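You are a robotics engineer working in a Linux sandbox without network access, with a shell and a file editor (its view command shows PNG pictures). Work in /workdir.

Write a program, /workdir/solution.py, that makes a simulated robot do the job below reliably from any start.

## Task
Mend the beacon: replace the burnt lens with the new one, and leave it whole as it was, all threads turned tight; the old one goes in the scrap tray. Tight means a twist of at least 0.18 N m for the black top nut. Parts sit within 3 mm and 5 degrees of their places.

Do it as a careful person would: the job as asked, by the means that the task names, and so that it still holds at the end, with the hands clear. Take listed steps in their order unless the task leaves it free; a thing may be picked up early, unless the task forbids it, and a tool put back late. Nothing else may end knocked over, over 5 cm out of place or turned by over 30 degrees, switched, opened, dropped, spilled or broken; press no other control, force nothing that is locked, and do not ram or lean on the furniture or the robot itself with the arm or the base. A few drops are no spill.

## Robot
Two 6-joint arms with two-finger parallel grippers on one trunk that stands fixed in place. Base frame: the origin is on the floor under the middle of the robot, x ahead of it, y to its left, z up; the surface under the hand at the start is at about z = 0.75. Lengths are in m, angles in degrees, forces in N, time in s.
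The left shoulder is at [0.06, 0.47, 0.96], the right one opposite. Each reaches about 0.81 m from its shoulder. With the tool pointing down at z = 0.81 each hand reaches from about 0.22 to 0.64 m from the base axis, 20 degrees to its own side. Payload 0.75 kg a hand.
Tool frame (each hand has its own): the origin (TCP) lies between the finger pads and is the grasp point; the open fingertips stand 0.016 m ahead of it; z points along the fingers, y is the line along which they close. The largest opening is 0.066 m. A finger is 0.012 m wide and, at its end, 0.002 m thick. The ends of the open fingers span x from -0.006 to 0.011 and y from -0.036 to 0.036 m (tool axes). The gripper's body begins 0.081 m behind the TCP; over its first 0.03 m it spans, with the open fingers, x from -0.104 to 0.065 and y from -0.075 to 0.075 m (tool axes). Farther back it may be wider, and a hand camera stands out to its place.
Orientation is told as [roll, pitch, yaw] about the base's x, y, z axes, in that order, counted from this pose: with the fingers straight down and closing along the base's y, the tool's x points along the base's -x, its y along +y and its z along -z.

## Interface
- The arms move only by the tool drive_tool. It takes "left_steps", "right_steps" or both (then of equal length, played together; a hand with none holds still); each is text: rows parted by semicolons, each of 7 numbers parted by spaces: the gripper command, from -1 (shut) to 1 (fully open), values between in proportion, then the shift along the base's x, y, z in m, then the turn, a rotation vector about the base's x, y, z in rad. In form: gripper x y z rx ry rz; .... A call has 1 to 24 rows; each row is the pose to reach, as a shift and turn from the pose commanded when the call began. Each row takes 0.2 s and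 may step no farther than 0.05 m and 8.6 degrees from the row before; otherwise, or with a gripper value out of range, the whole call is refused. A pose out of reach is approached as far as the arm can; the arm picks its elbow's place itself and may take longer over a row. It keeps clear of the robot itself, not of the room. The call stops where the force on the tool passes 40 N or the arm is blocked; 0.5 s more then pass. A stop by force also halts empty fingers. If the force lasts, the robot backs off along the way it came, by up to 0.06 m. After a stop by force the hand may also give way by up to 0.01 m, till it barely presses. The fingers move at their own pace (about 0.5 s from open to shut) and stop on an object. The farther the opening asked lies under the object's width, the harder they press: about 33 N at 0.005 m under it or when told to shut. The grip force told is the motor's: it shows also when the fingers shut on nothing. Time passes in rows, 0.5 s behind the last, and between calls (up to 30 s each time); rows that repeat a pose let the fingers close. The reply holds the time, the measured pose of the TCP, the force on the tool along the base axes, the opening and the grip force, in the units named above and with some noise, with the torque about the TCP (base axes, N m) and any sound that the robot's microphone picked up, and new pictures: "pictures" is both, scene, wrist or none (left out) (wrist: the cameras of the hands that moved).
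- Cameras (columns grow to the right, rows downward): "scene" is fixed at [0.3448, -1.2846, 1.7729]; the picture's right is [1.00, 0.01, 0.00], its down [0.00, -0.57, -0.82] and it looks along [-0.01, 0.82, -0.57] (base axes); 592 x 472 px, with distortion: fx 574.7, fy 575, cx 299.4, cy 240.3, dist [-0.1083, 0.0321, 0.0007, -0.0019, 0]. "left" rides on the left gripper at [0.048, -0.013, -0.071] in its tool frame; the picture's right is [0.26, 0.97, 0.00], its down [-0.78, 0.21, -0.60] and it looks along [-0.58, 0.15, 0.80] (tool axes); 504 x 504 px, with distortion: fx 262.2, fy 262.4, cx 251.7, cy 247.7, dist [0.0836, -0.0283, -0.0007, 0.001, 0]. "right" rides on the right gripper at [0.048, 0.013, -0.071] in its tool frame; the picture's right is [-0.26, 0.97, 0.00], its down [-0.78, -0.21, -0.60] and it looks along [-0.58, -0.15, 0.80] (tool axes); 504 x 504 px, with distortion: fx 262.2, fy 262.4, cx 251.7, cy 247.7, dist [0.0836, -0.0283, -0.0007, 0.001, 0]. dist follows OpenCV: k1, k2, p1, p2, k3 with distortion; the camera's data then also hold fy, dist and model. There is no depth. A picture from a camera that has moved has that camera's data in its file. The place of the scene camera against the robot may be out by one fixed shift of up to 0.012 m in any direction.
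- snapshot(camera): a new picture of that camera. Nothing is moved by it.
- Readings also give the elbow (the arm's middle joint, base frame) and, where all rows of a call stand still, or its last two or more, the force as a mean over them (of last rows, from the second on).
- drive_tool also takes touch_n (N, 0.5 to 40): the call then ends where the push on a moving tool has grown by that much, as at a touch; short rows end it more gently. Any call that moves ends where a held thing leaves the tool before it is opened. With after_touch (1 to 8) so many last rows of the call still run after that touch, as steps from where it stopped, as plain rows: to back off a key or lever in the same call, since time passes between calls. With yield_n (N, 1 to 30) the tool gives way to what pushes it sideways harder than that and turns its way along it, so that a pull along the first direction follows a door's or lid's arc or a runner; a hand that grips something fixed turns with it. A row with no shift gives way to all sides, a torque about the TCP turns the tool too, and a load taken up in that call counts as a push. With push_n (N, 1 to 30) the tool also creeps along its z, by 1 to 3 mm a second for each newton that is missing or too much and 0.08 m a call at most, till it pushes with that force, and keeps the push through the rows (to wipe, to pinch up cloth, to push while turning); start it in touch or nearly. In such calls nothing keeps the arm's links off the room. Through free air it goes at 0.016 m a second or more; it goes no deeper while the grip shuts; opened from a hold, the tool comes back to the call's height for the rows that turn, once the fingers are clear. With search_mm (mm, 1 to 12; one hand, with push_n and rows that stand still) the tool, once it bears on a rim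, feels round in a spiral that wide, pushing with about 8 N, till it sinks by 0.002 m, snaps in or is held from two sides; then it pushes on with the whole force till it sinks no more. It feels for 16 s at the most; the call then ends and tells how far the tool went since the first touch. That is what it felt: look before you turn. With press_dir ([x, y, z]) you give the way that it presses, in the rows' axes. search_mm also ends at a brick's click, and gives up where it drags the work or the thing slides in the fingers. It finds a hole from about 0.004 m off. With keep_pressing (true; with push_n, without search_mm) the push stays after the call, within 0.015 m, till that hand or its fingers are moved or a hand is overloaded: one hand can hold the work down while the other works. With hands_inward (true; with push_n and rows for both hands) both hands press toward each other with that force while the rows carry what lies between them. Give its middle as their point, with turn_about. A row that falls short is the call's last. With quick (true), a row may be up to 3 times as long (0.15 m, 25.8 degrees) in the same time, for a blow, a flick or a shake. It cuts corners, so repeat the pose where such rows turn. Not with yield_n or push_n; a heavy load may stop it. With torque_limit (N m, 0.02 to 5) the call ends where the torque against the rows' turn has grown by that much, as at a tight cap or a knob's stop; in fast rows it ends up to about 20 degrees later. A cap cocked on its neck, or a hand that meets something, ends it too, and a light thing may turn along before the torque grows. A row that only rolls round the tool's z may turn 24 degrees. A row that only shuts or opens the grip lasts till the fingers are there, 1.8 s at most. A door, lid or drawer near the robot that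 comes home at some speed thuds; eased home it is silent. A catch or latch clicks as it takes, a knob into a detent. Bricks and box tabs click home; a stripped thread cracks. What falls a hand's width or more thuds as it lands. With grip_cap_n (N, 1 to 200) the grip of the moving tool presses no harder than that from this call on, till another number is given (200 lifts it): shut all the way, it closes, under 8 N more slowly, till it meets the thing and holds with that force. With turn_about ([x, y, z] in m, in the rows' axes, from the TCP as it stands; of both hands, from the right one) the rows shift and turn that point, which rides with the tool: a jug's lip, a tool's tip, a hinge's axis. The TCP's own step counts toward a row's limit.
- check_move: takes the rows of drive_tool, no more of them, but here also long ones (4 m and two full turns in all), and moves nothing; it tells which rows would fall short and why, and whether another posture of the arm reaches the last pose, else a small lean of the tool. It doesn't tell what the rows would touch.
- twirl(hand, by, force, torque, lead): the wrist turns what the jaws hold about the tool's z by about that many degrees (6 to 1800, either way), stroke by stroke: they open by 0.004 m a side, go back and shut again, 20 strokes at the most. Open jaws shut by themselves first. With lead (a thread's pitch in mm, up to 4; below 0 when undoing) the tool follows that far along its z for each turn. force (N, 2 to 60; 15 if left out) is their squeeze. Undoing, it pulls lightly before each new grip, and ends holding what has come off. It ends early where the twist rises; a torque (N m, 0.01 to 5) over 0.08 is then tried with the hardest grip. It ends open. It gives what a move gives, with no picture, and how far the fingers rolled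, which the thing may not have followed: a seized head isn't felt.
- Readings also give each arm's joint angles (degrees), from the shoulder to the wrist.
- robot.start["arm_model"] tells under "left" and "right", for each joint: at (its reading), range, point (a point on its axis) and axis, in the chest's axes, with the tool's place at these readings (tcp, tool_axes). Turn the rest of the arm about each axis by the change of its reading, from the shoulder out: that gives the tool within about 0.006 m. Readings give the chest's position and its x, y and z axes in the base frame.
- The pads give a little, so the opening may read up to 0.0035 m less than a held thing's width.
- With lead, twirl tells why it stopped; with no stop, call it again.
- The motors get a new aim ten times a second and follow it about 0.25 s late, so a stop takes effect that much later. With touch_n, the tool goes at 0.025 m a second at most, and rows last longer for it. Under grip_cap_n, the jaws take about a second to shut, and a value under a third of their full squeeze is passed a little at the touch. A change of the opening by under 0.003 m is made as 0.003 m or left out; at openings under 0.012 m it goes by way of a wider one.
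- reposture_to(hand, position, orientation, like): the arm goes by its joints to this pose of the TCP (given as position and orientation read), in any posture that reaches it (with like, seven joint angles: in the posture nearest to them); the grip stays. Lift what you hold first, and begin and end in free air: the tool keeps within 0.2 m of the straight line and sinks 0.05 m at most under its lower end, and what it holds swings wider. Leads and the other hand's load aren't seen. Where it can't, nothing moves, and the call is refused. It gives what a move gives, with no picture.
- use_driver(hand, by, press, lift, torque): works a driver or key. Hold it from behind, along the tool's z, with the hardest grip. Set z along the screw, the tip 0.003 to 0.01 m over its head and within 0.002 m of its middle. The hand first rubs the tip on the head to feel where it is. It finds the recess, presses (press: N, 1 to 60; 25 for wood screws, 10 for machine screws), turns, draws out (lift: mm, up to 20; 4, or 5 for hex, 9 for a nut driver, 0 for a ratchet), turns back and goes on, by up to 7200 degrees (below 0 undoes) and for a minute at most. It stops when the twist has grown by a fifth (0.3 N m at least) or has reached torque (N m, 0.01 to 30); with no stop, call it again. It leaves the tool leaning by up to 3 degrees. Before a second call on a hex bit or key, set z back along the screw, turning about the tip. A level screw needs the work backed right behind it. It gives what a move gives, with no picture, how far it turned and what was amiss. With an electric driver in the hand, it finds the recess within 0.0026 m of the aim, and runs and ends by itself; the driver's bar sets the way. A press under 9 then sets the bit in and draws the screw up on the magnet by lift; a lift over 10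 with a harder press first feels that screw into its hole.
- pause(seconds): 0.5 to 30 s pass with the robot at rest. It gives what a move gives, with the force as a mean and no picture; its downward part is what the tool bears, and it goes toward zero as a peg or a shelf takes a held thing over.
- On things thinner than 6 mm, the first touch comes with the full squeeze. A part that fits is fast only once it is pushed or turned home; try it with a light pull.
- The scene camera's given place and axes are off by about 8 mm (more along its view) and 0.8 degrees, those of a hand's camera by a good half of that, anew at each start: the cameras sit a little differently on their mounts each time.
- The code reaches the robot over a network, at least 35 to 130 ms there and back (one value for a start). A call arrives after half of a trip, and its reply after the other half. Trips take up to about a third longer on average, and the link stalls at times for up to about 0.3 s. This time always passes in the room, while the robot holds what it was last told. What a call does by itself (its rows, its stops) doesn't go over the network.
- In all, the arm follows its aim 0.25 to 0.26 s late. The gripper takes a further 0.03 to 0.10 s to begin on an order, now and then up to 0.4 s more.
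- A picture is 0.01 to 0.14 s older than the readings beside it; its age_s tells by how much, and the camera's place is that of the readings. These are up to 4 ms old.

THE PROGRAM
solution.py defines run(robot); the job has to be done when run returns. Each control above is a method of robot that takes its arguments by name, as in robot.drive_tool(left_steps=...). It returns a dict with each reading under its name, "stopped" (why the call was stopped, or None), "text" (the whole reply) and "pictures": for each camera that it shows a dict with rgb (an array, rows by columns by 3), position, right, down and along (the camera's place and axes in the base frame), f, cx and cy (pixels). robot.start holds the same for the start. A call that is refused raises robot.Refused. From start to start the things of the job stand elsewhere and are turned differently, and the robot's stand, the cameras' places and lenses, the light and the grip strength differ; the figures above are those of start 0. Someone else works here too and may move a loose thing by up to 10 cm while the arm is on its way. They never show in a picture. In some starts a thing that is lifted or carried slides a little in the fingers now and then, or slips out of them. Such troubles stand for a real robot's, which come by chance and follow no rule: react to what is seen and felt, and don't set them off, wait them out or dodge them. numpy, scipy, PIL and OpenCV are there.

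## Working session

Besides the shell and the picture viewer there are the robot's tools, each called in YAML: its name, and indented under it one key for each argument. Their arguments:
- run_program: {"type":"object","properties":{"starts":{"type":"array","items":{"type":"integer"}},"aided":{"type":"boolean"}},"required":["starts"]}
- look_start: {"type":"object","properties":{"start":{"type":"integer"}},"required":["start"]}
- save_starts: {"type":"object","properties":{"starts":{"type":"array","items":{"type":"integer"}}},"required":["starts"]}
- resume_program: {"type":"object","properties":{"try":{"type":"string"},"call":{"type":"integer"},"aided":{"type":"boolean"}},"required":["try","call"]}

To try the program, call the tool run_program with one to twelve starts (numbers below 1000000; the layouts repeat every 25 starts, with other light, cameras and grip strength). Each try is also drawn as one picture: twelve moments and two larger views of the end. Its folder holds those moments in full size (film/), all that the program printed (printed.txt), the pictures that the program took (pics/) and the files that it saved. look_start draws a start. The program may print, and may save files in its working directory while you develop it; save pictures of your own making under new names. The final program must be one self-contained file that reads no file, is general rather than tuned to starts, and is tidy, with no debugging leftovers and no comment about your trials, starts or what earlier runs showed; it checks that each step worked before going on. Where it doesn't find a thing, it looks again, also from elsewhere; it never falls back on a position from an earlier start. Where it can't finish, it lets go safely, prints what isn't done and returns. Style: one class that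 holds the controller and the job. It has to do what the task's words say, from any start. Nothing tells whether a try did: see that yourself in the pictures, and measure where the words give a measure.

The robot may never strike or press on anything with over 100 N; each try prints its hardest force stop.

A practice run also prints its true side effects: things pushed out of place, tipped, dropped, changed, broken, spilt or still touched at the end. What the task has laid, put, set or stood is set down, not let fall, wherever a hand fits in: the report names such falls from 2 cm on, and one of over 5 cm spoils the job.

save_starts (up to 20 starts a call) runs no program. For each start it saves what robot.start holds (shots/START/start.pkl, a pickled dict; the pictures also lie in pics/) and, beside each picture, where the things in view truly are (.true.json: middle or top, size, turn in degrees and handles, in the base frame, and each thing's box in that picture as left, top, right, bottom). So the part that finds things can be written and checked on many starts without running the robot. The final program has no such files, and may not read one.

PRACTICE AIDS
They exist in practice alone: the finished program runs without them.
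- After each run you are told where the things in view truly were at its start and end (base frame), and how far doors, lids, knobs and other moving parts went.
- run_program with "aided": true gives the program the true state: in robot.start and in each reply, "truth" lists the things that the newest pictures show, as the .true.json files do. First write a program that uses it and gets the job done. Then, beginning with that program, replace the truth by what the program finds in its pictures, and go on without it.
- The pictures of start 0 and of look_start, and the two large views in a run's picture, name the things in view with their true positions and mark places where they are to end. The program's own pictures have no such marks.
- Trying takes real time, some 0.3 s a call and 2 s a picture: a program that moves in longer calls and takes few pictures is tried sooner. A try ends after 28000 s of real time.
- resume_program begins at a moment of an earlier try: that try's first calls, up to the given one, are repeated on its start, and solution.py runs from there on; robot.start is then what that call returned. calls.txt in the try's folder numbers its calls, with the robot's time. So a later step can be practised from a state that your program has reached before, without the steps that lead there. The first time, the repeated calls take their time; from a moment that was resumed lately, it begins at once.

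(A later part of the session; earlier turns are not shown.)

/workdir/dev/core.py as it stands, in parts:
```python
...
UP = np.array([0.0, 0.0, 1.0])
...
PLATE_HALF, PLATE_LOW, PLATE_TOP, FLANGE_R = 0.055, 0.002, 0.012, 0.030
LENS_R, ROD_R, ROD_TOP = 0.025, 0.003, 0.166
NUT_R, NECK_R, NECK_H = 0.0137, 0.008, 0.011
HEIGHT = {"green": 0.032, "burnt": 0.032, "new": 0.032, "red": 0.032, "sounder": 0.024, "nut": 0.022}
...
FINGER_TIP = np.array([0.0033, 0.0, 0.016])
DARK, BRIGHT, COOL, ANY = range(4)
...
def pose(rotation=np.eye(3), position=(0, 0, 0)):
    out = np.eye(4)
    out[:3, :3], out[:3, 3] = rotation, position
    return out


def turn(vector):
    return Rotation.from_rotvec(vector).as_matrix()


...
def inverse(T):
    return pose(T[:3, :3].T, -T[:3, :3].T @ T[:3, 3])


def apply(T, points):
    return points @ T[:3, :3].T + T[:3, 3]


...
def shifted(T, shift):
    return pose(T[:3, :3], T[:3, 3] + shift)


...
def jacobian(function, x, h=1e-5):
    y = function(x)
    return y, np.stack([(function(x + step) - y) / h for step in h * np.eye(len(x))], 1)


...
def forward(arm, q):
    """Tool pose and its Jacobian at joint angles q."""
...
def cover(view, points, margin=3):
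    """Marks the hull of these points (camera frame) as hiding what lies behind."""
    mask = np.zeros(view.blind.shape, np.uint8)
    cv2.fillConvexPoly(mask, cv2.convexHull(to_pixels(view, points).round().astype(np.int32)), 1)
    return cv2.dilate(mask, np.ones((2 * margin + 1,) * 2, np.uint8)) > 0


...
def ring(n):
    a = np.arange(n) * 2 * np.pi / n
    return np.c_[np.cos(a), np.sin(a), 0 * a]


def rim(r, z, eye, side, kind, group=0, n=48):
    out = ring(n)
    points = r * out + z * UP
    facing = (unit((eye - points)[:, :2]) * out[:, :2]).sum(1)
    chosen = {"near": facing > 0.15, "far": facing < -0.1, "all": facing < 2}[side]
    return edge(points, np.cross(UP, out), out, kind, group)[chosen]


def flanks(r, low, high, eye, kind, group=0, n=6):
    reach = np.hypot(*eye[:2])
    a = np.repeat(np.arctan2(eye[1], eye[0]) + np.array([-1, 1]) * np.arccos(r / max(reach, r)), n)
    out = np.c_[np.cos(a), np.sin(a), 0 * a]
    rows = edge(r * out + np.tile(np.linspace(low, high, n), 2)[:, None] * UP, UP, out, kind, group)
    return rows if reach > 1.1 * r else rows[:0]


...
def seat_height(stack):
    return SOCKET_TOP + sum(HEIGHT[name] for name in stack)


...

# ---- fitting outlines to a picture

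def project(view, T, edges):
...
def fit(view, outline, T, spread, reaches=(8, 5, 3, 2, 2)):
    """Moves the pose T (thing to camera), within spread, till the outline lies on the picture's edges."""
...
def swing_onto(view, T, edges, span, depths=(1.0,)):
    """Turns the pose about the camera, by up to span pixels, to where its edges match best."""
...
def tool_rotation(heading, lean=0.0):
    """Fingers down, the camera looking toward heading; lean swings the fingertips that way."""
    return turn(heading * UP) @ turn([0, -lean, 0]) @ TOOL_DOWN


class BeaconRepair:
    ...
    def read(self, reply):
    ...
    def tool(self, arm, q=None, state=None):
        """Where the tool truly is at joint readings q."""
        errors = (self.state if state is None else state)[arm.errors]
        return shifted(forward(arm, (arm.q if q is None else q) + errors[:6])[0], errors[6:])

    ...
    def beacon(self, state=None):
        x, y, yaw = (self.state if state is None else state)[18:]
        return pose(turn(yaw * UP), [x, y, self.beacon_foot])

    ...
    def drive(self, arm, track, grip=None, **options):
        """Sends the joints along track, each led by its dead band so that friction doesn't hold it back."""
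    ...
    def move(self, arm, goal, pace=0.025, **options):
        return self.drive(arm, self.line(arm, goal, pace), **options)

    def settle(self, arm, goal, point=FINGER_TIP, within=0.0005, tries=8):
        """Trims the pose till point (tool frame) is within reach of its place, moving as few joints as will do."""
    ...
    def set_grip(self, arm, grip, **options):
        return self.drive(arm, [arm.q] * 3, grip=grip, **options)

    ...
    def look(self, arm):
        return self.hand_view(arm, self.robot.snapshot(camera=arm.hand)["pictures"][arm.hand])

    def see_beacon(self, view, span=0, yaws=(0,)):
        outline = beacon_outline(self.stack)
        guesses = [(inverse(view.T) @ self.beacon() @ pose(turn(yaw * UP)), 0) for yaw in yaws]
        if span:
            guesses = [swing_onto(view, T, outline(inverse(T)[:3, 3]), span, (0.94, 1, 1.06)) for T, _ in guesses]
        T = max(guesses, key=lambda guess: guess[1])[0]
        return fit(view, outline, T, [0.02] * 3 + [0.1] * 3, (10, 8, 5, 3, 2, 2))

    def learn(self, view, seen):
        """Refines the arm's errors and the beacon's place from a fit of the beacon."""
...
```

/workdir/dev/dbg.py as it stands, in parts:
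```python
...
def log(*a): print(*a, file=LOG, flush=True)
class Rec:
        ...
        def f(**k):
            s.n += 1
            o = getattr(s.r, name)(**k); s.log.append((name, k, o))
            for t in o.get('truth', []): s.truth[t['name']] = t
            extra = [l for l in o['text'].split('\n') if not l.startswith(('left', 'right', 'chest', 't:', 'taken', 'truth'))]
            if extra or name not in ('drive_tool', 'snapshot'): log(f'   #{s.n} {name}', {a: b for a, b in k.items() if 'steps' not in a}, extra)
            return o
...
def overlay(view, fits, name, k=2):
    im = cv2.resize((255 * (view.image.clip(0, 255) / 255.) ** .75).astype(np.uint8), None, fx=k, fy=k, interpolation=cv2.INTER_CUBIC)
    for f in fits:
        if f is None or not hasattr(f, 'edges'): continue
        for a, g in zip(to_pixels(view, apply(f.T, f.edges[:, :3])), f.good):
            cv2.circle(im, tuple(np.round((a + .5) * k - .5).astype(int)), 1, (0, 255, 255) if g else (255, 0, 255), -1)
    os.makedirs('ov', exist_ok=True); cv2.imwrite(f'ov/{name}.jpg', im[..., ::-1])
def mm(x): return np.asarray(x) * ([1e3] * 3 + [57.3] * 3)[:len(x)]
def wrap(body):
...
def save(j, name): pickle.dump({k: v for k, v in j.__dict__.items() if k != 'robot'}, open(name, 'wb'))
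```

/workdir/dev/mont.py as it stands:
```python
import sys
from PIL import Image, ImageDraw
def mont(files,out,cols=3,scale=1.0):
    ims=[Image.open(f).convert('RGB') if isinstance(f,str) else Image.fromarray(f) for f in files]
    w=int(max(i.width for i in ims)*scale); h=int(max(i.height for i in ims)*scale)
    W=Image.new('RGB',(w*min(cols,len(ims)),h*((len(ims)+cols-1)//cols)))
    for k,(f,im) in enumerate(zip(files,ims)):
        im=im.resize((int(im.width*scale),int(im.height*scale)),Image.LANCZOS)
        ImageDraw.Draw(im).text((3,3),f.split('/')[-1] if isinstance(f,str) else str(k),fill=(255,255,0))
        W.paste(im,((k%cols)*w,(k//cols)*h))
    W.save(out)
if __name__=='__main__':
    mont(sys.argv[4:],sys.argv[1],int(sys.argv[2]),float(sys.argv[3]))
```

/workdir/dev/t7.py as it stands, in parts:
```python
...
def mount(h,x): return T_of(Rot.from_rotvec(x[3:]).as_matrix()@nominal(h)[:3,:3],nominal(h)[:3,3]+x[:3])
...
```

View /workdir/start0/pics/000_scene.png

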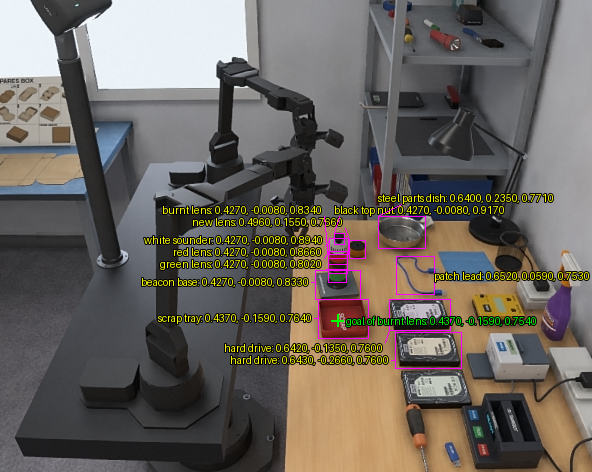

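```bash
cd /workdir && python - <<'E'
import json,pickle
for s in range(25):
    T={}
    for c in ['scene','left','right']:
        for t in json.load(open(f'shots/{s}/pics/000_{c}.true.json'))['things']:
            T[t['name']]=t
    g=lambda n:(T[n]['centre'][:2] if n in T else None)
    print(s,'B',g('beacon base'),T['beacon base']['yaw'],'L',T['new lens']['centre'] if 'new lens' in T else None,T.get('new lens',{}).get('tilt'),'T',g('scrap tray'),'dish',g('steel parts dish'),'lead',g('patch lead'))
E
python dev/mont.py v/a.png 3 1 runs/006_start9/pics/074_scene.png runs/006_start9/pics/006_left.png runs/006_start9/pics/073_left.png
```

```text
0 B [0.427, -0.008] -82.0 L [0.496, 0.155, 0.766] 0 T [0.437, -0.159] dish [0.64, 0.235] lead [0.652, 0.059]
1 B [0.357, 0.035] -69.0 L [0.357, 0.044, 0.766] 0 T [0.354, -0.247] dish [0.59, 0.135] lead [0.602, -0.041]
2 B [0.29, 0.099] -65.0 L [0.272, 0.286, 0.766] 0 T [0.257, -0.097] dish [0.49, 0.335] lead [0.503, 0.159]
3 B [0.36, 0.066] -85.0 L [0.343, 0.194, 0.766] 0 T [0.405, -0.218] dish [0.59, 0.235] lead [0.602, 0.059]
4 B [0.407, 0.04] -114.0 L [0.451, 0.211, 0.766] 0 T [0.357, -0.153] dish [0.59, 0.285] lead [0.602, 0.109]
5 B [0.406, 0.008] -75.0 L [0.447, 0.194, 0.766] 0 T [0.475, -0.215] dish None lead None
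6 B [0.266, -0.065] -73.0 L [0.24, 0.113, 0.766] 0 T [0.311, -0.254] dish [0.49, 0.185] lead [0.502, 0.009]
7 B [0.501, -0.085] -114.0 L [0.508, 0.026, 0.766] 0 T [0.415, -0.324] dish [0.64, 0.135] lead [0.652, -0.041]
8 B [0.319, -0.093] -107.0 L [0.401, -0.003, 0.766] 0 T [0.353, -0.313] dish [0.54, 0.135] lead [0.552, -0.041]
9 B [0.289, 0.106] -80.0 L [0.33, 0.205, 0.766] 0 T [0.355, -0.117] dish [0.54, 0.335] lead None
10 B [0.348, 0.157] -137.0 L [0.351, 0.169, 0.766] 0 T [0.357, -0.109] dish [0.54, 0.235] lead [0.553, 0.059]
11 B [0.285, 0.153] -151.0 L [0.391, 0.222, 0.766] 0 T [0.295, -0.069] dish [0.49, 0.285] lead [0.503, 0.109]
12 B [0.39, 0.182] -83.0 L [0.388, 0.175, 0.766] 0 T [0.348, -0.009] dish [0.54, 0.285] lead [0.552, 0.109]
13 B [0.307, 0.008] -58.0 L [0.304, 0.188, 0.766] 0 T [0.342, -0.147] dish [0.54, 0.235] lead [0.552, 0.059]
14 B [0.287, 0.132] -88.0 L [0.632, 0.113, 0.768] 1 T [0.286, -0.061] dish [0.49, 0.185] lead [0.502, 0.009]
15 B [0.395, 0.24] -117.0 L [0.608, 0.184, 0.77] 9 T None dish None lead None
16 B [0.439, -0.078] -80.0 L [0.44, 0.02, 0.766] 0 T [0.454, -0.249] dish [0.64, 0.185] lead [0.652, 0.009]
17 B [0.337, -0.041] -104.0 L [0.375, 0.135, 0.766] 0 T [0.372, -0.242] dish [0.54, 0.185] lead [0.552, 0.009]
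18 B [0.382, 0.096] -92.0 L [0.508, 0.253, 0.789] 90 T [0.323, -0.173] dish [0.49, 0.285] lead [0.503, 0.109]
19 B [0.407, 0.132] -98.0 L [0.307, 0.034, 0.766] 180 T [0.419, -0.108] dish [0.59, 0.185] lead [0.602, 0.009]
20 B [0.355, 0.028] -97.0 L [0.366, 0.124, 0.766] 0 T [0.282, -0.232] dish [0.49, 0.185] lead [0.502, 0.009]
21 B [0.404, 0.084] -122.0 L [0.494, 0.208, 0.766] 0 T [0.442, -0.111] dish None lead None
22 B [0.267, 0.067] -102.0 L [0.302, 0.142, 0.766] 0 T [0.258, -0.131] dish [0.49, 0.185] lead [0.502, 0.009]
23 B [0.488, 0.125] -102.0 L [0.472, 0.218, 0.766] 0 T [0.386, -0.149] dish [0.64, 0.285] lead None
24 B [0.439, 0.135] -51.0 L [0.443, 0.295, 0.766] 0 T [0.369, -0.084] dish None lead [0.603, 0.159]
```

View /workdir/v/a.png

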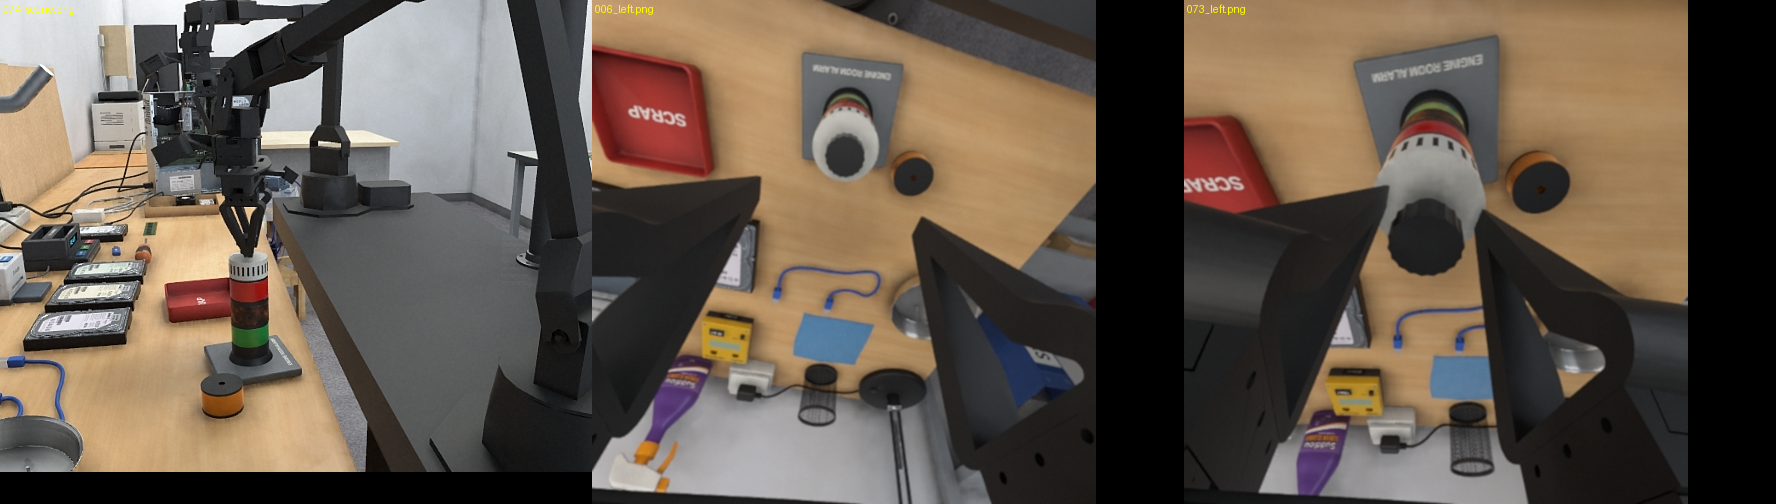

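```bash
cd /workdir && cat > dev/e7.py <<'E'
RESUME='/workdir/runs/006_start9/job.pkl'
def body(r,j):
    a=j.arms['left']
    def tr(*names): log('   T',[(t['name'][-10:],t['centre'],t['yaw'],t['tilt']) for t in r.truth.values() if any(n in t['name'] for n in names+('base',))])
    def st(m): log(m,r.n,'tcp',mm(j.tool(a)[:3,3]-j.beacon()[:3,3]),'w',a.width,'F',a.force, r.log[-1][2].get('left_finger_force'))
    def see(span=0):
        v=j.look(a); f=j.see_beacon(v,span); overlay(v,[f],r.n)
        log(r.n,'score %.2f'%f.score,mm(j.learn(v,f)) if f.score>.6 else '',mm(j.state[18:]))
    def at(z,hd=0,lean=0,d=(0,0)): return pose(tool_rotation(hd,lean),j.beacon()[:3,3]+[*d,z])
    def go(T,within=.001,**k):
        j.move(a,T,**k); j.settle(a,T,within=within,tries=4)
    spots={'nut':(.13,-.06),'sounder':(.13,.02),'red':(.13,.10),'burnt':(.13,-.14)}
    for name in ('nut','sounder','red','burnt'):
        top=seat_height(j.stack)+(.006 if name=='nut' else 0); depth={'nut':-.005,'sounder':0,'red':.004,'burnt':.004}[name]
        j.set_grip(a,1.0)
        go(at(.215),.002); see()
        go(at(top-depth)); st('at '+name)
        j.set_grip(a,-1,grip_cap_n=20); j.drive(a,[a.q]*4); st('gripped'); j.look(a); tr(name)
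        j.move(a,shifted(j.tool(a),(ROD_TOP+.02-(top-HEIGHT[name]))*UP),pace=.01); st('lifted'); j.stack.pop(); j.look(a); tr(name)
        j.move(a,at(.23,d=spots[name])); 
        j.move(a,at(HEIGHT[name]-depth+.02,d=spots[name])); st('above'); j.look(a); tr(name)
        o=j.move(a,shifted(j.tool(a),-.035*UP),pace=.004,touch_n=4); st('touch'); log(o['stopped']); j.look(a); tr(name)
        j.set_grip(a,1.0); st('open'); j.move(a,at(.10,d=spots[name])); j.look(a); tr(name)
        j.move(a,at(.23,d=spots[name])); save(j,f'job_{r.n}.pkl')
    go(at(.21,d=(-.03,0))); see(); r.snapshot(camera='scene'); j.set_grip(a,1.0)
run=wrap(body)
E
cat dev/core.py dev/dbg.py dev/e7.py > solution.py
```

```text
(no output)
```

resume_program:
  try: "006_start9"
  call: 56
  aided: true

```text
start 9: the program crashed; ended at 326 s after 0 calls; force stops 0; side effects: none; picture: runs/008_start9/film.png
truly, at the start (base frame, m): beacon base middle [0.289, 0.106, 0.833], turned -80.0 degrees; green lens middle [0.289, 0.106, 0.802], turned -80.0 degrees; new lens middle [0.33, 0.205, 0.766], turned -85.0 degrees; red lens middle [0.289, 0.106, 0.866], turned -80.0 degrees; white sounder middle [0.289, 0.106, 0.894], turned -80.0 degrees; black top nut middle [0.289, 0.106, 0.917], turned -80.0 degrees; burnt lens middle [0.289, 0.106, 0.834], turned -80.0 degrees; col scrap top [0.355, -0.117, 0.754], turned -83.0 degrees; scrap tray middle [0.355, -0.117, 0.764], turned -83.0 degrees; hard drive middle [0.542, -0.035, 0.76], turned -89.0 degrees; hard drive middle [0.543, -0.166, 0.76], turned -91.0 degrees; case screw middle [0.522, 0.323, 0.768], turned 10.0 degrees; steel parts dish middle [0.54, 0.335, 0.771], turned -90.0 degrees
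truly, at the end (base frame, m): beacon base middle [0.288, 0.106, 0.833], turned -79.0 degrees; green lens middle [0.288, 0.106, 0.802], turned -79.0 degrees; new lens middle [0.33, 0.205, 0.766], turned -85.0 degrees; red lens middle [0.288, 0.106, 0.866], turned -79.0 degrees; white sounder middle [0.288, 0.106, 0.894], turned -79.0 degrees; black top nut middle [0.289, 0.106, 0.923], turned -86.0 degrees; burnt lens middle [0.288, 0.106, 0.834], turned -79.0 degrees; col scrap top [0.355, -0.117, 0.754], turned -83.0 degrees; scrap tray middle [0.355, -0.117, 0.764], turned -83.0 degrees; patch lead middle [0.553, 0.159, 0.753]; hard drive middle [0.542, -0.035, 0.76], turned -89.0 degrees; hard drive middle [0.542, -0.295, 0.76], turned -89.0 degrees; case screw middle [0.522, 0.323, 0.768], turned 10.0 degrees; cross screwdriver middle [0.485, -0.455, 0.765], turned -86.0 degrees; hard drive middle [0.543, -0.166, 0.76], turned -91.0 degrees; right patch plug middle [0.618, 0.06, 0.757], turned -90.0 degrees
truly, parts that move: dock clone button slides from 0 (shut) to 2 (open) mm: -0 at the start, -0 to -0 on the way, -0 at the end; dock test button slides from 0 (shut) to 2 (open) mm: -0 at the start, -0 to -0 on the way, -0 at the end
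Traceback (most recent call last):
  File "solution.py", line 510, in run
    if 'arm_model' in robot.start: j = BeaconRepair(r)
                                       ~~~~~~~~~~~~^^^
  File "solution.py", line 329, in __init__
    self.arms = {hand: self.make_arm(hand) for hand in HANDS}
                       ~~~~~~~~~~~~~^^^^^^
  File "solution.py", line 347, in make_arm
    mount=inverse(T0) @ make_view(start["pictures"][hand]).T, errors=slice(first, first + 9),
                                  ~~~~~~~~~~~~~~~~~^^^^^^
KeyError: 'left'
```

```bash
cd /workdir && sed -i "s/if 'arm_model' in robot.start: j = BeaconRepair(r)/if robot.start['t'] < 0.01: j = BeaconRepair(r)/" dev/dbg.py && cat dev/core.py dev/dbg.py dev/e7.py > solution.py
```

```text
(no output)
```

resume_program:
  try: "006_start9"
  call: 56
  aided: true

```text
start 9: the program ran to its end; ended at 468 s after 89 calls; force stops 0; side effects: none; picture: runs/009_start9/film.png
truly, at the start (base frame, m): beacon base middle [0.289, 0.106, 0.833], turned -80.0 degrees; green lens middle [0.289, 0.106, 0.802], turned -80.0 degrees; new lens middle [0.33, 0.205, 0.766], turned -85.0 degrees; red lens middle [0.289, 0.106, 0.866], turned -80.0 degrees; white sounder middle [0.289, 0.106, 0.894], turned -80.0 degrees; black top nut middle [0.289, 0.106, 0.917], turned -80.0 degrees; burnt lens middle [0.289, 0.106, 0.834], turned -80.0 degrees; col scrap top [0.355, -0.117, 0.754], turned -83.0 degrees; scrap tray middle [0.355, -0.117, 0.764], turned -83.0 degrees; hard drive middle [0.542, -0.035, 0.76], turned -89.0 degrees; hard drive middle [0.543, -0.166, 0.76], turned -91.0 degrees; case screw middle [0.522, 0.323, 0.768], turned 10.0 degrees; steel parts dish middle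 [0.54, 0.335, 0.771], turned -90.0 degrees
truly, at the end (base frame, m): beacon base middle [0.288, 0.11, 0.833], turned -66.0 degrees; green lens middle [0.289, 0.11, 0.802], turned -67.0 degrees; new lens middle [0.33, 0.205, 0.766], turned -85.0 degrees; red lens middle [0.412, 0.211, 0.766], turned -68.0 degrees; white sounder middle [0.415, 0.137, 0.762], turned -69.0 degrees; black top nut middle [0.411, 0.049, 0.761], turned 117.0 degrees; burnt lens middle [0.404, -0.019, 0.766], turned -64.0 degrees; col scrap top [0.355, -0.117, 0.754], turned -83.0 degrees; scrap tray middle [0.355, -0.117, 0.764], turned -83.0 degrees; hard drive middle [0.542, -0.295, 0.76], turned -89.0 degrees; cross screwdriver middle [0.485, -0.455, 0.765], turned -86.0 degrees; patch lead middle [0.553, 0.159, 0.753]; hard drive middle [0.543, -0.166, 0.76], turned -91.0 degrees; hard drive middle [0.542, -0.035, 0.76], turned -89.0 degrees; case screw middle [0.522, 0.323, 0.768], turned 10.0 degrees; dock clone button middle [0.609, -0.385, 0.777], slid to -0.0 (shut 0.0, open 0.002)
truly, parts that move: cable tester power switch slides from 0 (shut) to 12 (open) mm: 0 at the start, 0 to 0 on the way, 0 at the end; cable test button slides from 0 (shut) to 2 (open) mm: -0 at the start, -0 to -0 on the way, -0 at the end; dock clone button slides from 0 (shut) to 2 (open) mm: -0 at the start, -0 to -0 on the way, -0 at the end
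```

```bash
cd /workdir && cat runs/009_start9/dev.txt | cut -c1-230; ls runs/009_start9/pics | grep png | tr '\n' ' '
```

```text
   #1 pause {'seconds': 0.5} []
5 score 0.79 [  3.19  -0.04  -2.62   0.57   0.30 -11.75] [  296.71   117.18 -1337.47]
at nut 7 tcp [   0.15    0.49  188.34] w 0.066 F [ 0.90 -3.00 -0.30] 0.1
gripped 9 tcp [   0.82    2.85  189.46] w 0.0264 F [ 0.70 -2.30 -0.30] 18.4
   T [('eacon base', [0.288, 0.11, 0.833], -66.0, 0), ('ck top nut', [0.288, 0.11, 0.923], 117.0, 1)]
lifted 11 tcp [   1.68    1.66  212.37] w 0.0264 F [ 0.40  0.70 -1.30] 18.4
   T [('eacon base', [0.288, 0.11, 0.833], -66.0, 0), ('ck top nut', [0.289, 0.108, 0.946], 117.0, 0)]
above 14 tcp [126.83 -56.86  46.93] w 0.0264 F [ 0.50  0.20 -0.10] 18.2
   T [('eacon base', [0.288, 0.11, 0.833], -66.0, 0), ('ck top nut', [0.412, 0.047, 0.779], 117.0, 1)]
   #16 drive_tool {'touch_n': 4} ["stopped in row 10 (left hand): the force on the tool changed by as much as was asked; the commanded pose now lies on the row's line, as far along as the tool got"]
touch 16 tcp [125.97 -55.42  29.86] w 0.0264 F [-1.40  1.20 -0.30] 18.2
stopped in row 10 (left hand): the force on the tool changed by as much as was asked; the commanded pose now lies on the row's line, as far along as the tool got
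   T [('eacon base', [0.288, 0.11, 0.833], -66.0, 0), ('ck top nut', [0.411, 0.049, 0.761], 117.0, 1)]
open 18 tcp [126.58 -55.21  29.74] w 0.066 F [-0.20 -0.30  0.50] 0.1
   T [('eacon base', [0.288, 0.11, 0.833], -66.0, 0), ('ck top nut', [0.411, 0.049, 0.761], 117.0, 0)]
25 score 0.95 [ 3.49 -0.92 -0.27 -0.28 -0.40 -9.89] [  275.57   106.15 -1366.64]
at sounder 27 tcp [   0.10    0.51  155.53] w 0.066 F [ 0.10  0.80  1.60] 0.1
gripped 29 tcp [   0.19    1.57  152.82] w 0.0481 F [ 0.00  0.20  4.00] 18.3
   T [('eacon base', [0.288, 0.11, 0.833], -66.0, 0), ('te sounder', [0.288, 0.109, 0.894], -68.0, 0)]
lifted 31 tcp [  1.71  -0.05 207.51] w 0.0481 F [-0.60  0.70 -1.60] 18.4
   T [('eacon base', [0.288, 0.11, 0.833], -66.0, 0), ('te sounder', [0.29, 0.107, 0.949], -68.0, 0)]
above 34 tcp [ 127.43   24.59   44.14] w 0.0481 F [ 0.00  0.90  0.30] 18.3
   T [('eacon base', [0.288, 0.11, 0.833], -66.0, 0), ('te sounder', [0.415, 0.137, 0.783], -69.0, 1)]
   #36 drive_tool {'touch_n': 4} ["stopped in row 10 (left hand): the force on the tool changed by as much as was asked; the commanded pose now lies on the row's line, as far along as the tool got"]
touch 36 tcp [ 127.60   24.65   23.46] w 0.0481 F [ 1.70 -2.20  1.00] 17.4
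stopped in row 10 (left hand): the force on the tool changed by as much as was asked; the commanded pose now lies on the row's line, as far along as the tool got
   T [('eacon base', [0.288, 0.11, 0.833], -66.0, 0), ('te sounder', [0.415, 0.137, 0.762], -69.0, 0)]
open 38 tcp [ 126.90   25.83   22.76] w 0.066 F [ 1.30 -0.60 -0.50] 0.1
   T [('eacon base', [0.288, 0.11, 0.833], -66.0, 0), ('te sounder', [0.415, 0.137, 0.762], -69.0, 0)]
45 score 0.96 [ 2.56 -0.54  0.87 -0.13 -0.33 -8.40] [  278.28   106.30 -1345.12]
at red 47 tcp [ -0.13   0.58 126.93] w 0.066 F [-0.70  0.40  1.60] 0.1
gripped 49 tcp [   0.76    1.35  126.43] w 0.0481 F [-0.70  1.90  7.50] 18.0
   T [('eacon base', [0.288, 0.11, 0.833], -66.0, 0), ('red lens', [0.288, 0.109, 0.866], -67.0, 0)]
lifted 51 tcp [  2.02  -1.02 210.19] w 0.0481 F [-0.40  0.20 -1.70] 17.9
   T [('eacon base', [0.288, 0.11, 0.833], -66.0, 0), ('red lens', [0.29, 0.107, 0.952], -67.0, 0)]
above 54 tcp [ 125.61  100.43   49.81] w 0.0481 F [ 1.40 -1.40 -0.30] 18.1
   T [('eacon base', [0.288, 0.11, 0.833], -66.0, 0), ('red lens', [0.413, 0.211, 0.788], -68.0, 1)]
   #56 drive_tool {'touch_n': 4} ["stopped in row 11 (left hand): the force on the tool changed by as much as was asked; the commanded pose now lies on the row's line, as far along as the tool got"]
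touch 56 tcp [ 124.93  100.39   28.06] w 0.0481 F [-0.60  0.50  0.60] 18.1
stopped in row 11 (left hand): the force on the tool changed by as much as was asked; the commanded pose now lies on the row's line, as far along as the tool got
   T [('eacon base', [0.288, 0.11, 0.833], -66.0, 0), ('red lens', [0.412, 0.211, 0.766], -68.0, 0)]
open 58 tcp [ 124.63  100.66   28.15] w 0.066 F [-1.40 -0.10  0.10] 0.0
   T [('eacon base', [0.288, 0.11, 0.833], -66.0, 0), ('red lens', [0.412, 0.211, 0.766], -68.0, 0)]
64 score 0.92 [ 3.01 -0.86  0.90 -0.12 -0.56 -7.23] [  279.95   106.50 -1327.70]
at burnt 69 tcp [-1.52  1.78 96.71] w 0.066 F [ 0.50 -0.10 -0.40] 0.1
gripped 71 tcp [-2.13  2.08 96.91] w 0.0479 F [ 0.80 -0.50 -0.10] 18.2
   T [('eacon base', [0.288, 0.11, 0.833], -66.0, 0), ('burnt lens', [0.287, 0.11, 0.834], -67.0, 0)]
lifted 73 tcp [  0.87  -1.62 213.62] w 0.0479 F [-0.20 -0.60 -2.40] 18.0
   T [('eacon base', [0.288, 0.11, 0.833], -66.0, 0), ('burnt lens', [0.291, 0.106, 0.952], -67.0, 0)]
above 77 tcp [ 118.77 -127.68   53.41] w 0.0479 F [-3.20  4.60 -0.10] 18.2
   T [('eacon base', [0.288, 0.11, 0.833], -66.0, 0), ('burnt lens', [0.409, -0.015, 0.789], -66.0, 1)]
   #79 drive_tool {'touch_n': 4} ["stopped in row 3 (left hand): the force on the tool changed by as much as was asked; the commanded pose now lies on the row's line, as far along as the tool got"]
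touch 79 tcp [ 117.29 -125.09   43.21] w 0.0479 F [ 1.80 -1.10 -1.70] 18.2
stopped in row 3 (left hand): the force on the tool changed by as much as was asked; the commanded pose now lies on the row's line, as far along as the tool got
   T [('eacon base', [0.288, 0.11, 0.833], -66.0, 0), ('burnt lens', [0.407, -0.013, 0.779], -66.0, 1)]
open 81 tcp [ 117.45 -126.12   52.70] w 0.066 F [-4.60  5.20  0.60] 0.1
   T [('eacon base', [0.288, 0.11, 0.833], -66.0, 0), ('burnt lens', [0.404, -0.019, 0.766], -64.0, 0)]
87 score 0.95 [ 0.95 -1.09  1.20 -0.37 -0.16 -6.71] [  281.37   104.55 -1326.67]
calls 89
079_left.png 084_left.png 086_left.png 090_left.png 092_left.png 095_left.png 101_left.png 106_left.png 108_left.png 111_left.png 113_left.png 117_left.png 122_left.png 127_left.png 129_left.png 133_left.png 135_left.png 138_left.png 142_left.png 150_left.png 153_left.png 157_left.png 159_left.png 162_left.png 167_left.png 168_scene.png 
```

```bash
cd /workdir && python - <<'E'
import pickle
L=pickle.load(open('runs/009_start9/log.pkl','rb'))
for i,(n,k,o) in enumerate(L[:10]):
    print(i,n,{a:(b[-70:] if isinstance(b,str) else b) for a,b in k.items()},o.get('t'),o.get('left_position'),o.get('left_orientation'),o.get('left_width'),[(t['name'][-6:],t['centre'],t['yaw']) for t in o.get('truth',[]) if 'base' in t['name'] or 'nut' in t['name']])
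E
cd runs/009_start9; head -70 calls.txt | tail -16 | cut -c1-150; python ../../dev/mont.py ../../v/a.png 4 0.8 pics/079_left.png pics/084_left.png pics/090_left.png pics/108_left.png pics/129_left.png pics/153_left.png pics/167_left.png pics/168_scene.png
```

```text
0 start {} 335.6 [0.2929, 0.1095, 0.9313] [2.2, -1.8, -13.7] 0.0379 [('n base', [0.288, 0.11, 0.833], -66.0), ('op nut', [0.288, 0.11, 0.923], 119.0)]
1 pause {'seconds': 0.5} 336.7 [0.293, 0.1093, 0.9315] [2.2, -1.8, -13.7] 0.0379 [('n base', [0.288, 0.11, 0.833], -66.0), ('op nut', [0.288, 0.11, 0.923], 119.0)]
2 drive_tool {'left_steps': '.00000 0.00000;1.00000 0.00000 0.00000 0.00000 0.00000 0.00000 0.00000'} 338.2 [0.293, 0.1087, 0.9325] [2.1, -1.8, -13.7] 0.066 [('n base', [0.288, 0.11, 0.833], -66.0), ('op nut', [0.288, 0.11, 0.923], 119.0)]
3 drive_tool {'left_steps': '80 0.20349;1.00000 -0.00487 -0.00792 0.04656 -0.02753 -0.02688 0.22777'} 339.9 [0.2894, 0.1009, 0.9738] [1.5, -3.7, -0.9] 0.066 [('n base', [0.288, 0.11, 0.833], -66.0), ('op nut', [0.288, 0.11, 0.923], 119.0)]
4 drive_tool {'left_steps': '1.00000 0.00034 0.00333 -0.01503 0.04845 0.01638 0.01125'} 340.8 [0.289, 0.1035, 0.9694] [2.7, -3.3, -0.5] 0.066 [('n base', [0.288, 0.11, 0.833], -66.0), ('op nut', [0.288, 0.11, 0.923], 119.0)]
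5 snapshot {'camera': 'left'} None None None None [('n base', [0.288, 0.11, 0.833], -66.0), ('op nut', [0.288, 0.11, 0.923], 119.0)]
6 drive_tool {'left_steps': '27 -0.03221;1.00000 0.00313 0.00623 -0.03149 -0.01199 0.02724 -0.04455'} 342.2 [0.292, 0.1065, 0.94] [2.2, -2.2, -2.6] 0.066 [('n base', [0.288, 0.11, 0.833], -66.0), ('op nut', [0.288, 0.11, 0.923], 119.0)]
7 drive_tool {'left_steps': '1.00000 -0.00130 -0.00153 0.01077 -0.02648 -0.00480 -0.01220'} 343.0 [0.2905, 0.1058, 0.9411] [1.8, -1.9, -3.5] 0.066 [('n base', [0.288, 0.11, 0.833], -66.0), ('op nut', [0.288, 0.11, 0.923], 119.0)]
8 drive_tool {'left_steps': '00000 0.00000;-1.00000 0.00000 0.00000 0.00000 0.00000 0.00000 0.00000', 'grip_cap_n': 20} 345.7 [0.2913, 0.1082, 0.9422] [1.7, -1.6, -3.4] 0.0264 [('n base', [0.288, 0.11, 0.833], -66.0), ('op nut', [0.288, 0.11, 0.923], 117.0)]
9 drive_tool {'left_steps': '00000 0.00000;-1.00000 0.00000 0.00000 0.00000 0.00000 0.00000 0.00000'} 347.1 [0.2913, 0.1082, 0.9422] [1.7, -1.6, -3.4] 0.0264 [('n base', [0.288, 0.11, 0.833], -66.0), ('op nut', [0.288, 0.11, 0.923], 117.0)]
55 291.6 s snapshot
56 335.6 s twirl
57 336.7 s pause
58 338.2 s drive_tool
59 339.9 s drive_tool
60 340.8 s drive_tool
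61 340.9 s snapshot
62 342.2 s drive_tool
63 343.0 s drive_tool
64 345.7 s drive_tool
65 347.1 s drive_tool
66 347.2 s snapshot
67 348.6 s drive_tool
68 348.8 s snapshot
69 353.6 s drive_tool
70 356.9 s drive_tool
```

View /workdir/v/a.png

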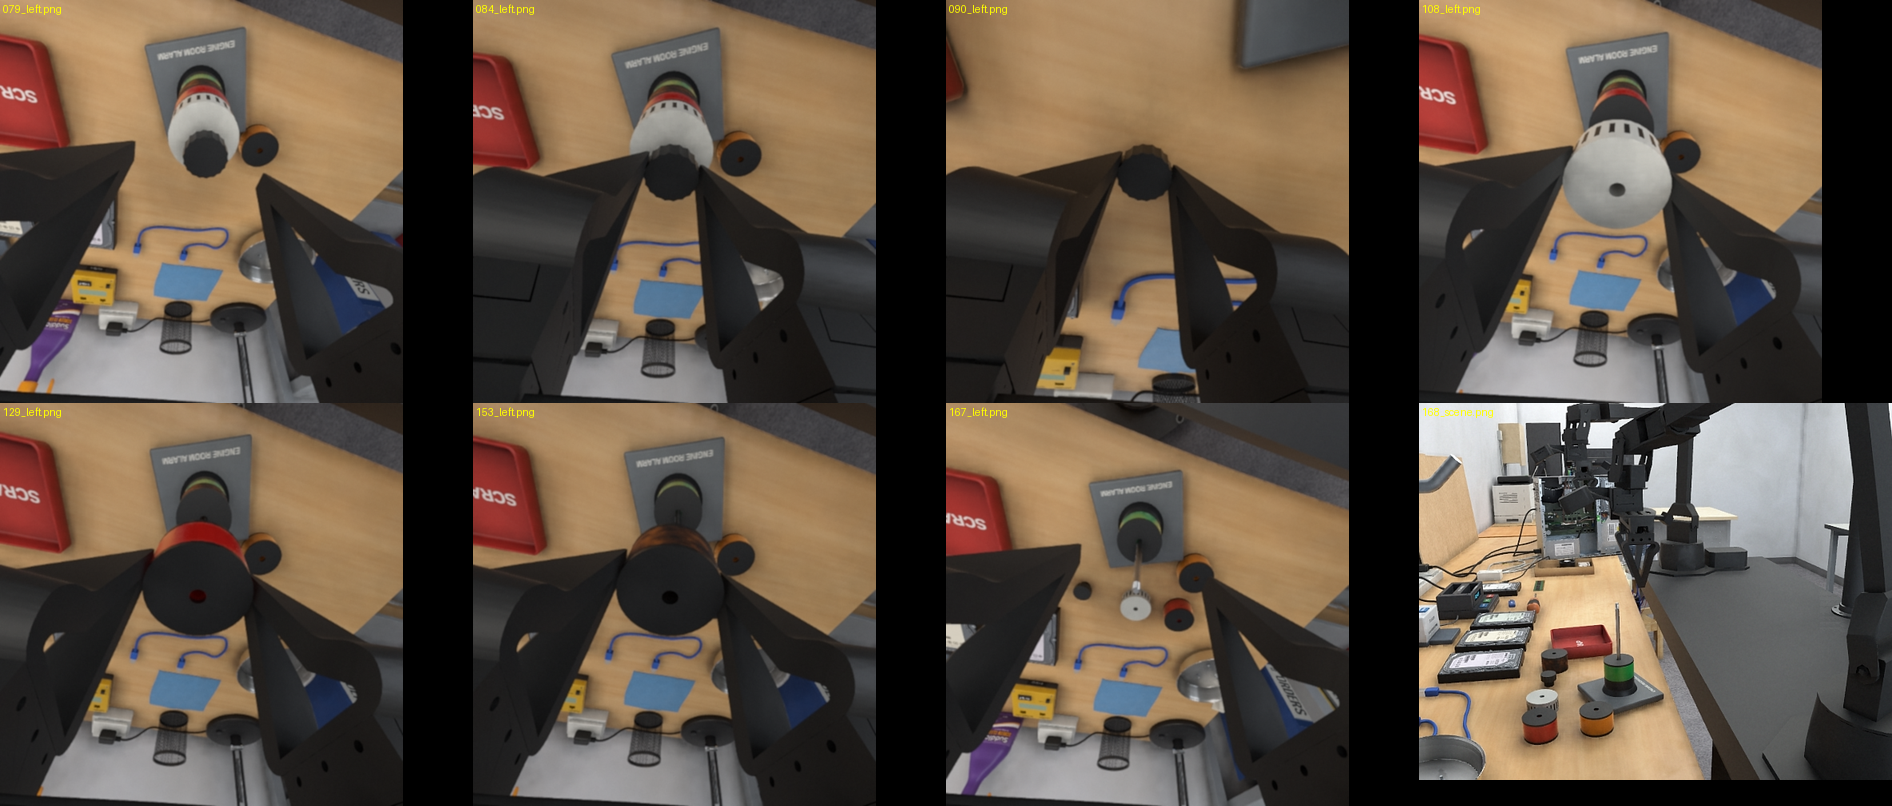

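```bash
cd /workdir && diff <(head -57 runs/009_start9/calls.txt) <(head -57 runs/006_start9/calls.txt) | head -20; python - <<'E'
import cv2,sys; sys.path.insert(0,'dev')
from mont import mont
P='runs/009_start9/pics/'
def c(f,x,y,w,k): return cv2.resize(cv2.imread(P+f)[y-w:y+w,x-w:x+w],None,fx=k,fy=k,interpolation=cv2.INTER_CUBIC)
import numpy as np
ims=[c('167_left.png',245,200,80,4),c('168_scene.png',250,310,80,4),c('153_left.png',247,200,100,3.2)]
cv2.imwrite('v/a.png',(255*(np.hstack(ims)/255.)**.7).astype(np.uint8))
E
```

```text
56,57c56,57
< 56 335.6 s twirl
< 57 336.7 s pause
---
> 56 325.7 s twirl
> 57 325.8 s snapshot
```

View /workdir/v/a.png

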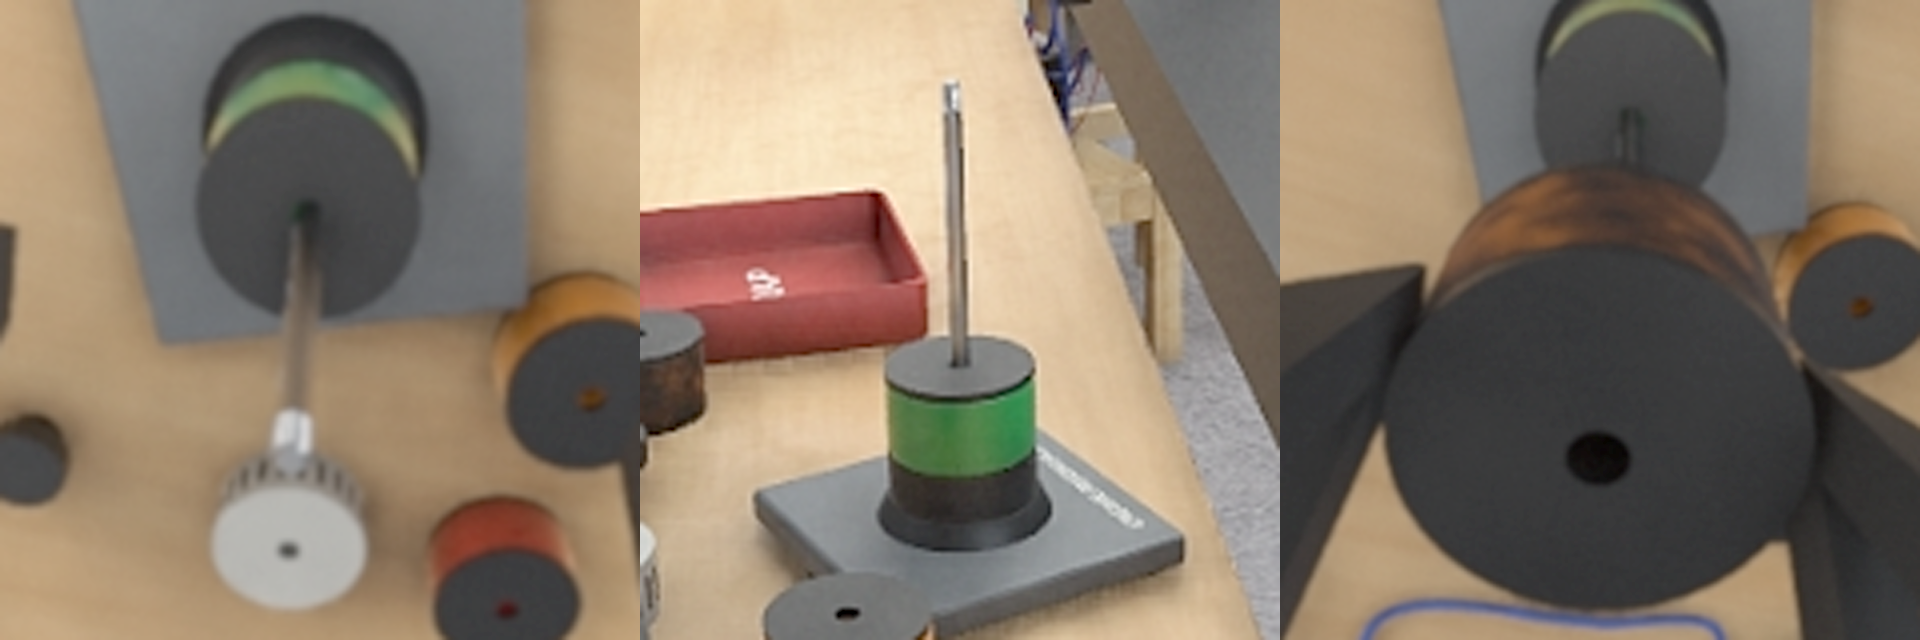

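```bash
cd /workdir && python - <<'E'
s=open('dev/core.py').read()
s=s.replace('''# ---- fitting outlines to a picture
''','''def part_outline(name):
    """A loose lens, the sounder or the nut, standing on its frame's origin."""
    top = HEIGHT[name]
    r, low = (NUT_R, NECK_H) if name == "nut" else (LENS_R, 0.0)
    face = BRIGHT if name == "sounder" else DARK

    def outline(eye):
        side = face if name in ("nut", "sounder") else ANY
        edges = [rim(r, top, eye, "far", face, 0), rim(r, low, eye, "near", side, 1),
                 flanks(r, low + 0.003, top - 0.003, eye, side, 2, n=4)]
        if name != "nut":
            edges += [rim(r, top, eye, "near", ANY, 3), rim(HOLE_R, top, eye, "all", ANY, 4, n=16)]
        return np.vstack(edges)
    return outline


# ---- fitting outlines to a picture
''').replace("LENS_R, ROD_R, ROD_TOP = 0.025, 0.003, 0.166","LENS_R, HOLE_R, ROD_R, ROD_TOP = 0.025, 0.0037, 0.003, 0.166")
s+='''
    def see_part(self, view, name, T, span=0, spread=(0.01, 0.06)):
        """Fits a part that is expected at the pose T (base frame)."""
        outline, T = part_outline(name), inverse(view.T) @ T
        if span:
            T = swing_onto(view, T, outline(inverse(T)[:3, 3]), span, (0.92, 1, 1.08))[0]
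        return fit(view, outline, T, [spread[0]] * 3 + [spread[1]] * 2 + [1e-4], (10, 8, 5, 3, 2, 2))

    def loosen(self, shift, twist):
        self.covariance[18:, 18:] += np.diag([shift, shift, twist]) ** 2

    def aim(self, arm, point, target, within=0.0003, tries=8):
        """Swings point (tool frame) over target with the wrist alone, whose joints make the finest steps."""
        for _ in range(tries):
            miss, J = jacobian(lambda q: (apply(self.tool(arm, q), point) - target)[:2], arm.q)
            if np.linalg.norm(miss) < within:
                return True
            step = np.r_[0, 0, 0, -0.8 * np.linalg.solve(J[:, 3:5], miss), 0]
            step[5] = -(forward(arm, arm.q)[1][5] @ step) / forward(arm, arm.q)[1][5, 5]
            self.drive(arm, [arm.q + step * (abs(step) > [0, 0, 0, 0, 0, 0.02])])
        return False
'''
open('dev/core.py','w').write(s)
E
cat > dev/e8.py <<'E'
RESUME='/workdir/runs/009_start9/job.pkl'
def body(r,j):
    a=j.arms['left']
    def tr(*names): log('   T',[(t['name'][-10:],t['centre'],t['yaw'],t['tilt']) for t in r.truth.values() if any(n in t['name'] for n in names+('base',))])
    def foot(): return apply(j.tool(a),a.held[:3,3])-j.beacon()[:3,3]
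    def st(m): log(m,r.n,'foot',mm(foot()),'tilt',np.degrees((j.tool(a)@a.held)[:2,2]),'w',a.width,'F',a.force)
    def see(span=0,name=None):
        v=j.look(a); p=None
        if name:
            p=j.see_part(v,name,v.T@inverse(a.mount)@a.held,spread=(.004,.05)); a.held=a.mount@p.T
            log('   held %.2f'%p.score,mm(a.held[:3,3]),np.degrees(a.held[:2,2]),[round(float(p.miss[p.good&(p.edges[:,10]==g)].mean()),2) for g in range(5)])
            v.blind|=cover(v,apply(p.T,np.vstack([LENS_R*ring(24),LENS_R*ring(24)+HEIGHT[name]*UP])))
        f=j.see_beacon(v,span); overlay(v,[f,p],r.n)
        log('  ',r.n,'score %.2f'%f.score,f.count,mm(j.learn(v,f)) if f.score>.6 else '',mm(j.state[18:]), 'direct',mm(apply(inverse(f.T),p.T[:3,3])@j.beacon()[:3,:3].T) if p else '')
    def at(z,hd=0,lean=0,d=(0,0)): return pose(tool_rotation(hd,lean),j.beacon()[:3,3]+[*d,z])
    j.covariance[:9,:9]+=np.diag(np.r_[[.02]*6,[.003]*3])**2; j.loosen(.02,.3)
    see(); j.move(a,at(.24,-.8)); see(6); j.move(a,at(.22,.5,.15)); see(6)
    def pick(name,d):
        P=pose(position=j.beacon()[:3,3]+[*d,0]); h=HEIGHT[name]
        j.move(a,at(.23,d=d)); j.move(a,at(h+.04,d=d))
        v=j.look(a); p=j.see_part(v,name,P,30); overlay(v,[p],r.n); P=v.T@p.T; log('part %.2f'%p.score,mm(P[:3,3]-j.beacon()[:3,3]),np.degrees(P[:2,2]))
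        T=pose(tool_rotation(0),P[:3,3]+(h-.002)*UP); j.move(a,T); j.aim(a,FINGER_TIP,P[:3,3],.001)
        j.set_grip(a,-1,grip_cap_n=25); a.held=inverse(j.tool(a))@P; st('picked')
        j.move(a,at(.23,d=d)); see(name=name)
    def over(z,d=(0,0)):
        R=turn(np.cross((j.tool(a)@a.held)[:3,2],UP))@(j.tool(a)@a.held)[:3,:3]
        return pose(R,j.beacon()[:3,3]+[*d,z])@inverse(a.held)
    pick('red',(.124,.101))
    j.move(a,over(.19,(.04,0))); see(name='red')
    j.move(a,over(.19)); see(name='red')
    for off in (0,.001,.002,0,-.0015):
        j.move(a,over(.180,(off,0))); j.move(a,over(.170,(off,0)),pace=.005); st('hover'); j.loosen(.001,.01); see(name='red')
        n=r.n; j.aim(a,a.held[:3,3],j.beacon()[:3,3]+[off,0,0]); st('aimed %g in %d'%(off,r.n-n))
        o=j.move(a,shifted(j.tool(a),-.016*UP),pace=.003,touch_n=4); st('down'); j.loosen(.001,.01); see(name='red'); tr('red')
        if o['stopped'] and foot()[2]>.163:
            o=j.drive(a,[a.q]*2,push_n=6,search_mm=4); st('searched'); j.loosen(.002,.02); see(name='red'); tr('red')
        j.move(a,shifted(j.tool(a),(.182-foot()[2])*UP),pace=.01)
    j.set_grip(a,-1)
run=wrap(body)
E
cat dev/core.py dev/dbg.py dev/e8.py > solution.py
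```

```text
(no output)
```

resume_program:
  try: "009_start9"
  call: 145
  aided: true

```text
start 9: the program ran to its end; ended at 593 s after 92 calls; force stops 0; side effects: col red is still touched; picture: runs/010_start9/film.png
truly, at the start (base frame, m): beacon base middle [0.289, 0.106, 0.833], turned -80.0 degrees; green lens middle [0.289, 0.106, 0.802], turned -80.0 degrees; new lens middle [0.33, 0.205, 0.766], turned -85.0 degrees; red lens middle [0.289, 0.106, 0.866], turned -80.0 degrees; white sounder middle [0.289, 0.106, 0.894], turned -80.0 degrees; black top nut middle [0.289, 0.106, 0.917], turned -80.0 degrees; burnt lens middle [0.289, 0.106, 0.834], turned -80.0 degrees; col scrap top [0.355, -0.117, 0.754], turned -83.0 degrees; scrap tray middle [0.355, -0.117, 0.764], turned -83.0 degrees; hard drive middle [0.542, -0.035, 0.76], turned -89.0 degrees; hard drive middle [0.543, -0.166, 0.76], turned -91.0 degrees; case screw middle [0.522, 0.323, 0.768], turned 10.0 degrees; steel parts dish middle [0.54, 0.335, 0.771], turned -90.0 degrees
truly, at the end (base frame, m): beacon base middle [0.288, 0.11, 0.833], turned -66.0 degrees; green lens middle [0.289, 0.11, 0.802], turned -67.0 degrees; new lens middle [0.33, 0.205, 0.766], turned -85.0 degrees; red lens middle [0.29, 0.108, 0.952], turned -70.0 degrees; white sounder middle [0.416, 0.137, 0.762], turned -72.0 degrees; black top nut middle [0.411, 0.049, 0.761], turned 117.0 degrees; burnt lens middle [0.397, -0.017, 0.766], turned -67.0 degrees; col scrap top [0.355, -0.117, 0.754], turned -83.0 degrees; scrap tray middle [0.355, -0.117, 0.764], turned -83.0 degrees; patch lead middle [0.553, 0.159, 0.753]; hard drive middle [0.542, -0.035, 0.76], turned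 -89.0 degrees; hard drive middle [0.542, -0.295, 0.76], turned -89.0 degrees; cross screwdriver middle [0.485, -0.455, 0.765], turned -86.0 degrees; hard drive middle [0.543, -0.166, 0.76], turned -91.0 degrees; case screw middle [0.522, 0.323, 0.768], turned 10.0 degrees; right patch plug middle [0.618, 0.06, 0.757], turned -90.0 degrees
truly, parts that move: cable tester power switch slides from 0 (shut) to 12 (open) mm: 0 at the start, 0 to 0 on the way, 0 at the end; dock clone button slides from 0 (shut) to 2 (open) mm: -0 at the start, -0 to -0 on the way, -0 at the end
solution.py:567: RuntimeWarning: Mean of empty slice.
  log('   held %.2f'%p.score,mm(a.held[:3,3]),np.degrees(a.held[:2,2]),[round(float(p.miss[p.good&(p.edges[:,10]==g)].mean()),2) for g in range(5)])
  ret = ret.dtype.type(ret / rcount)
```

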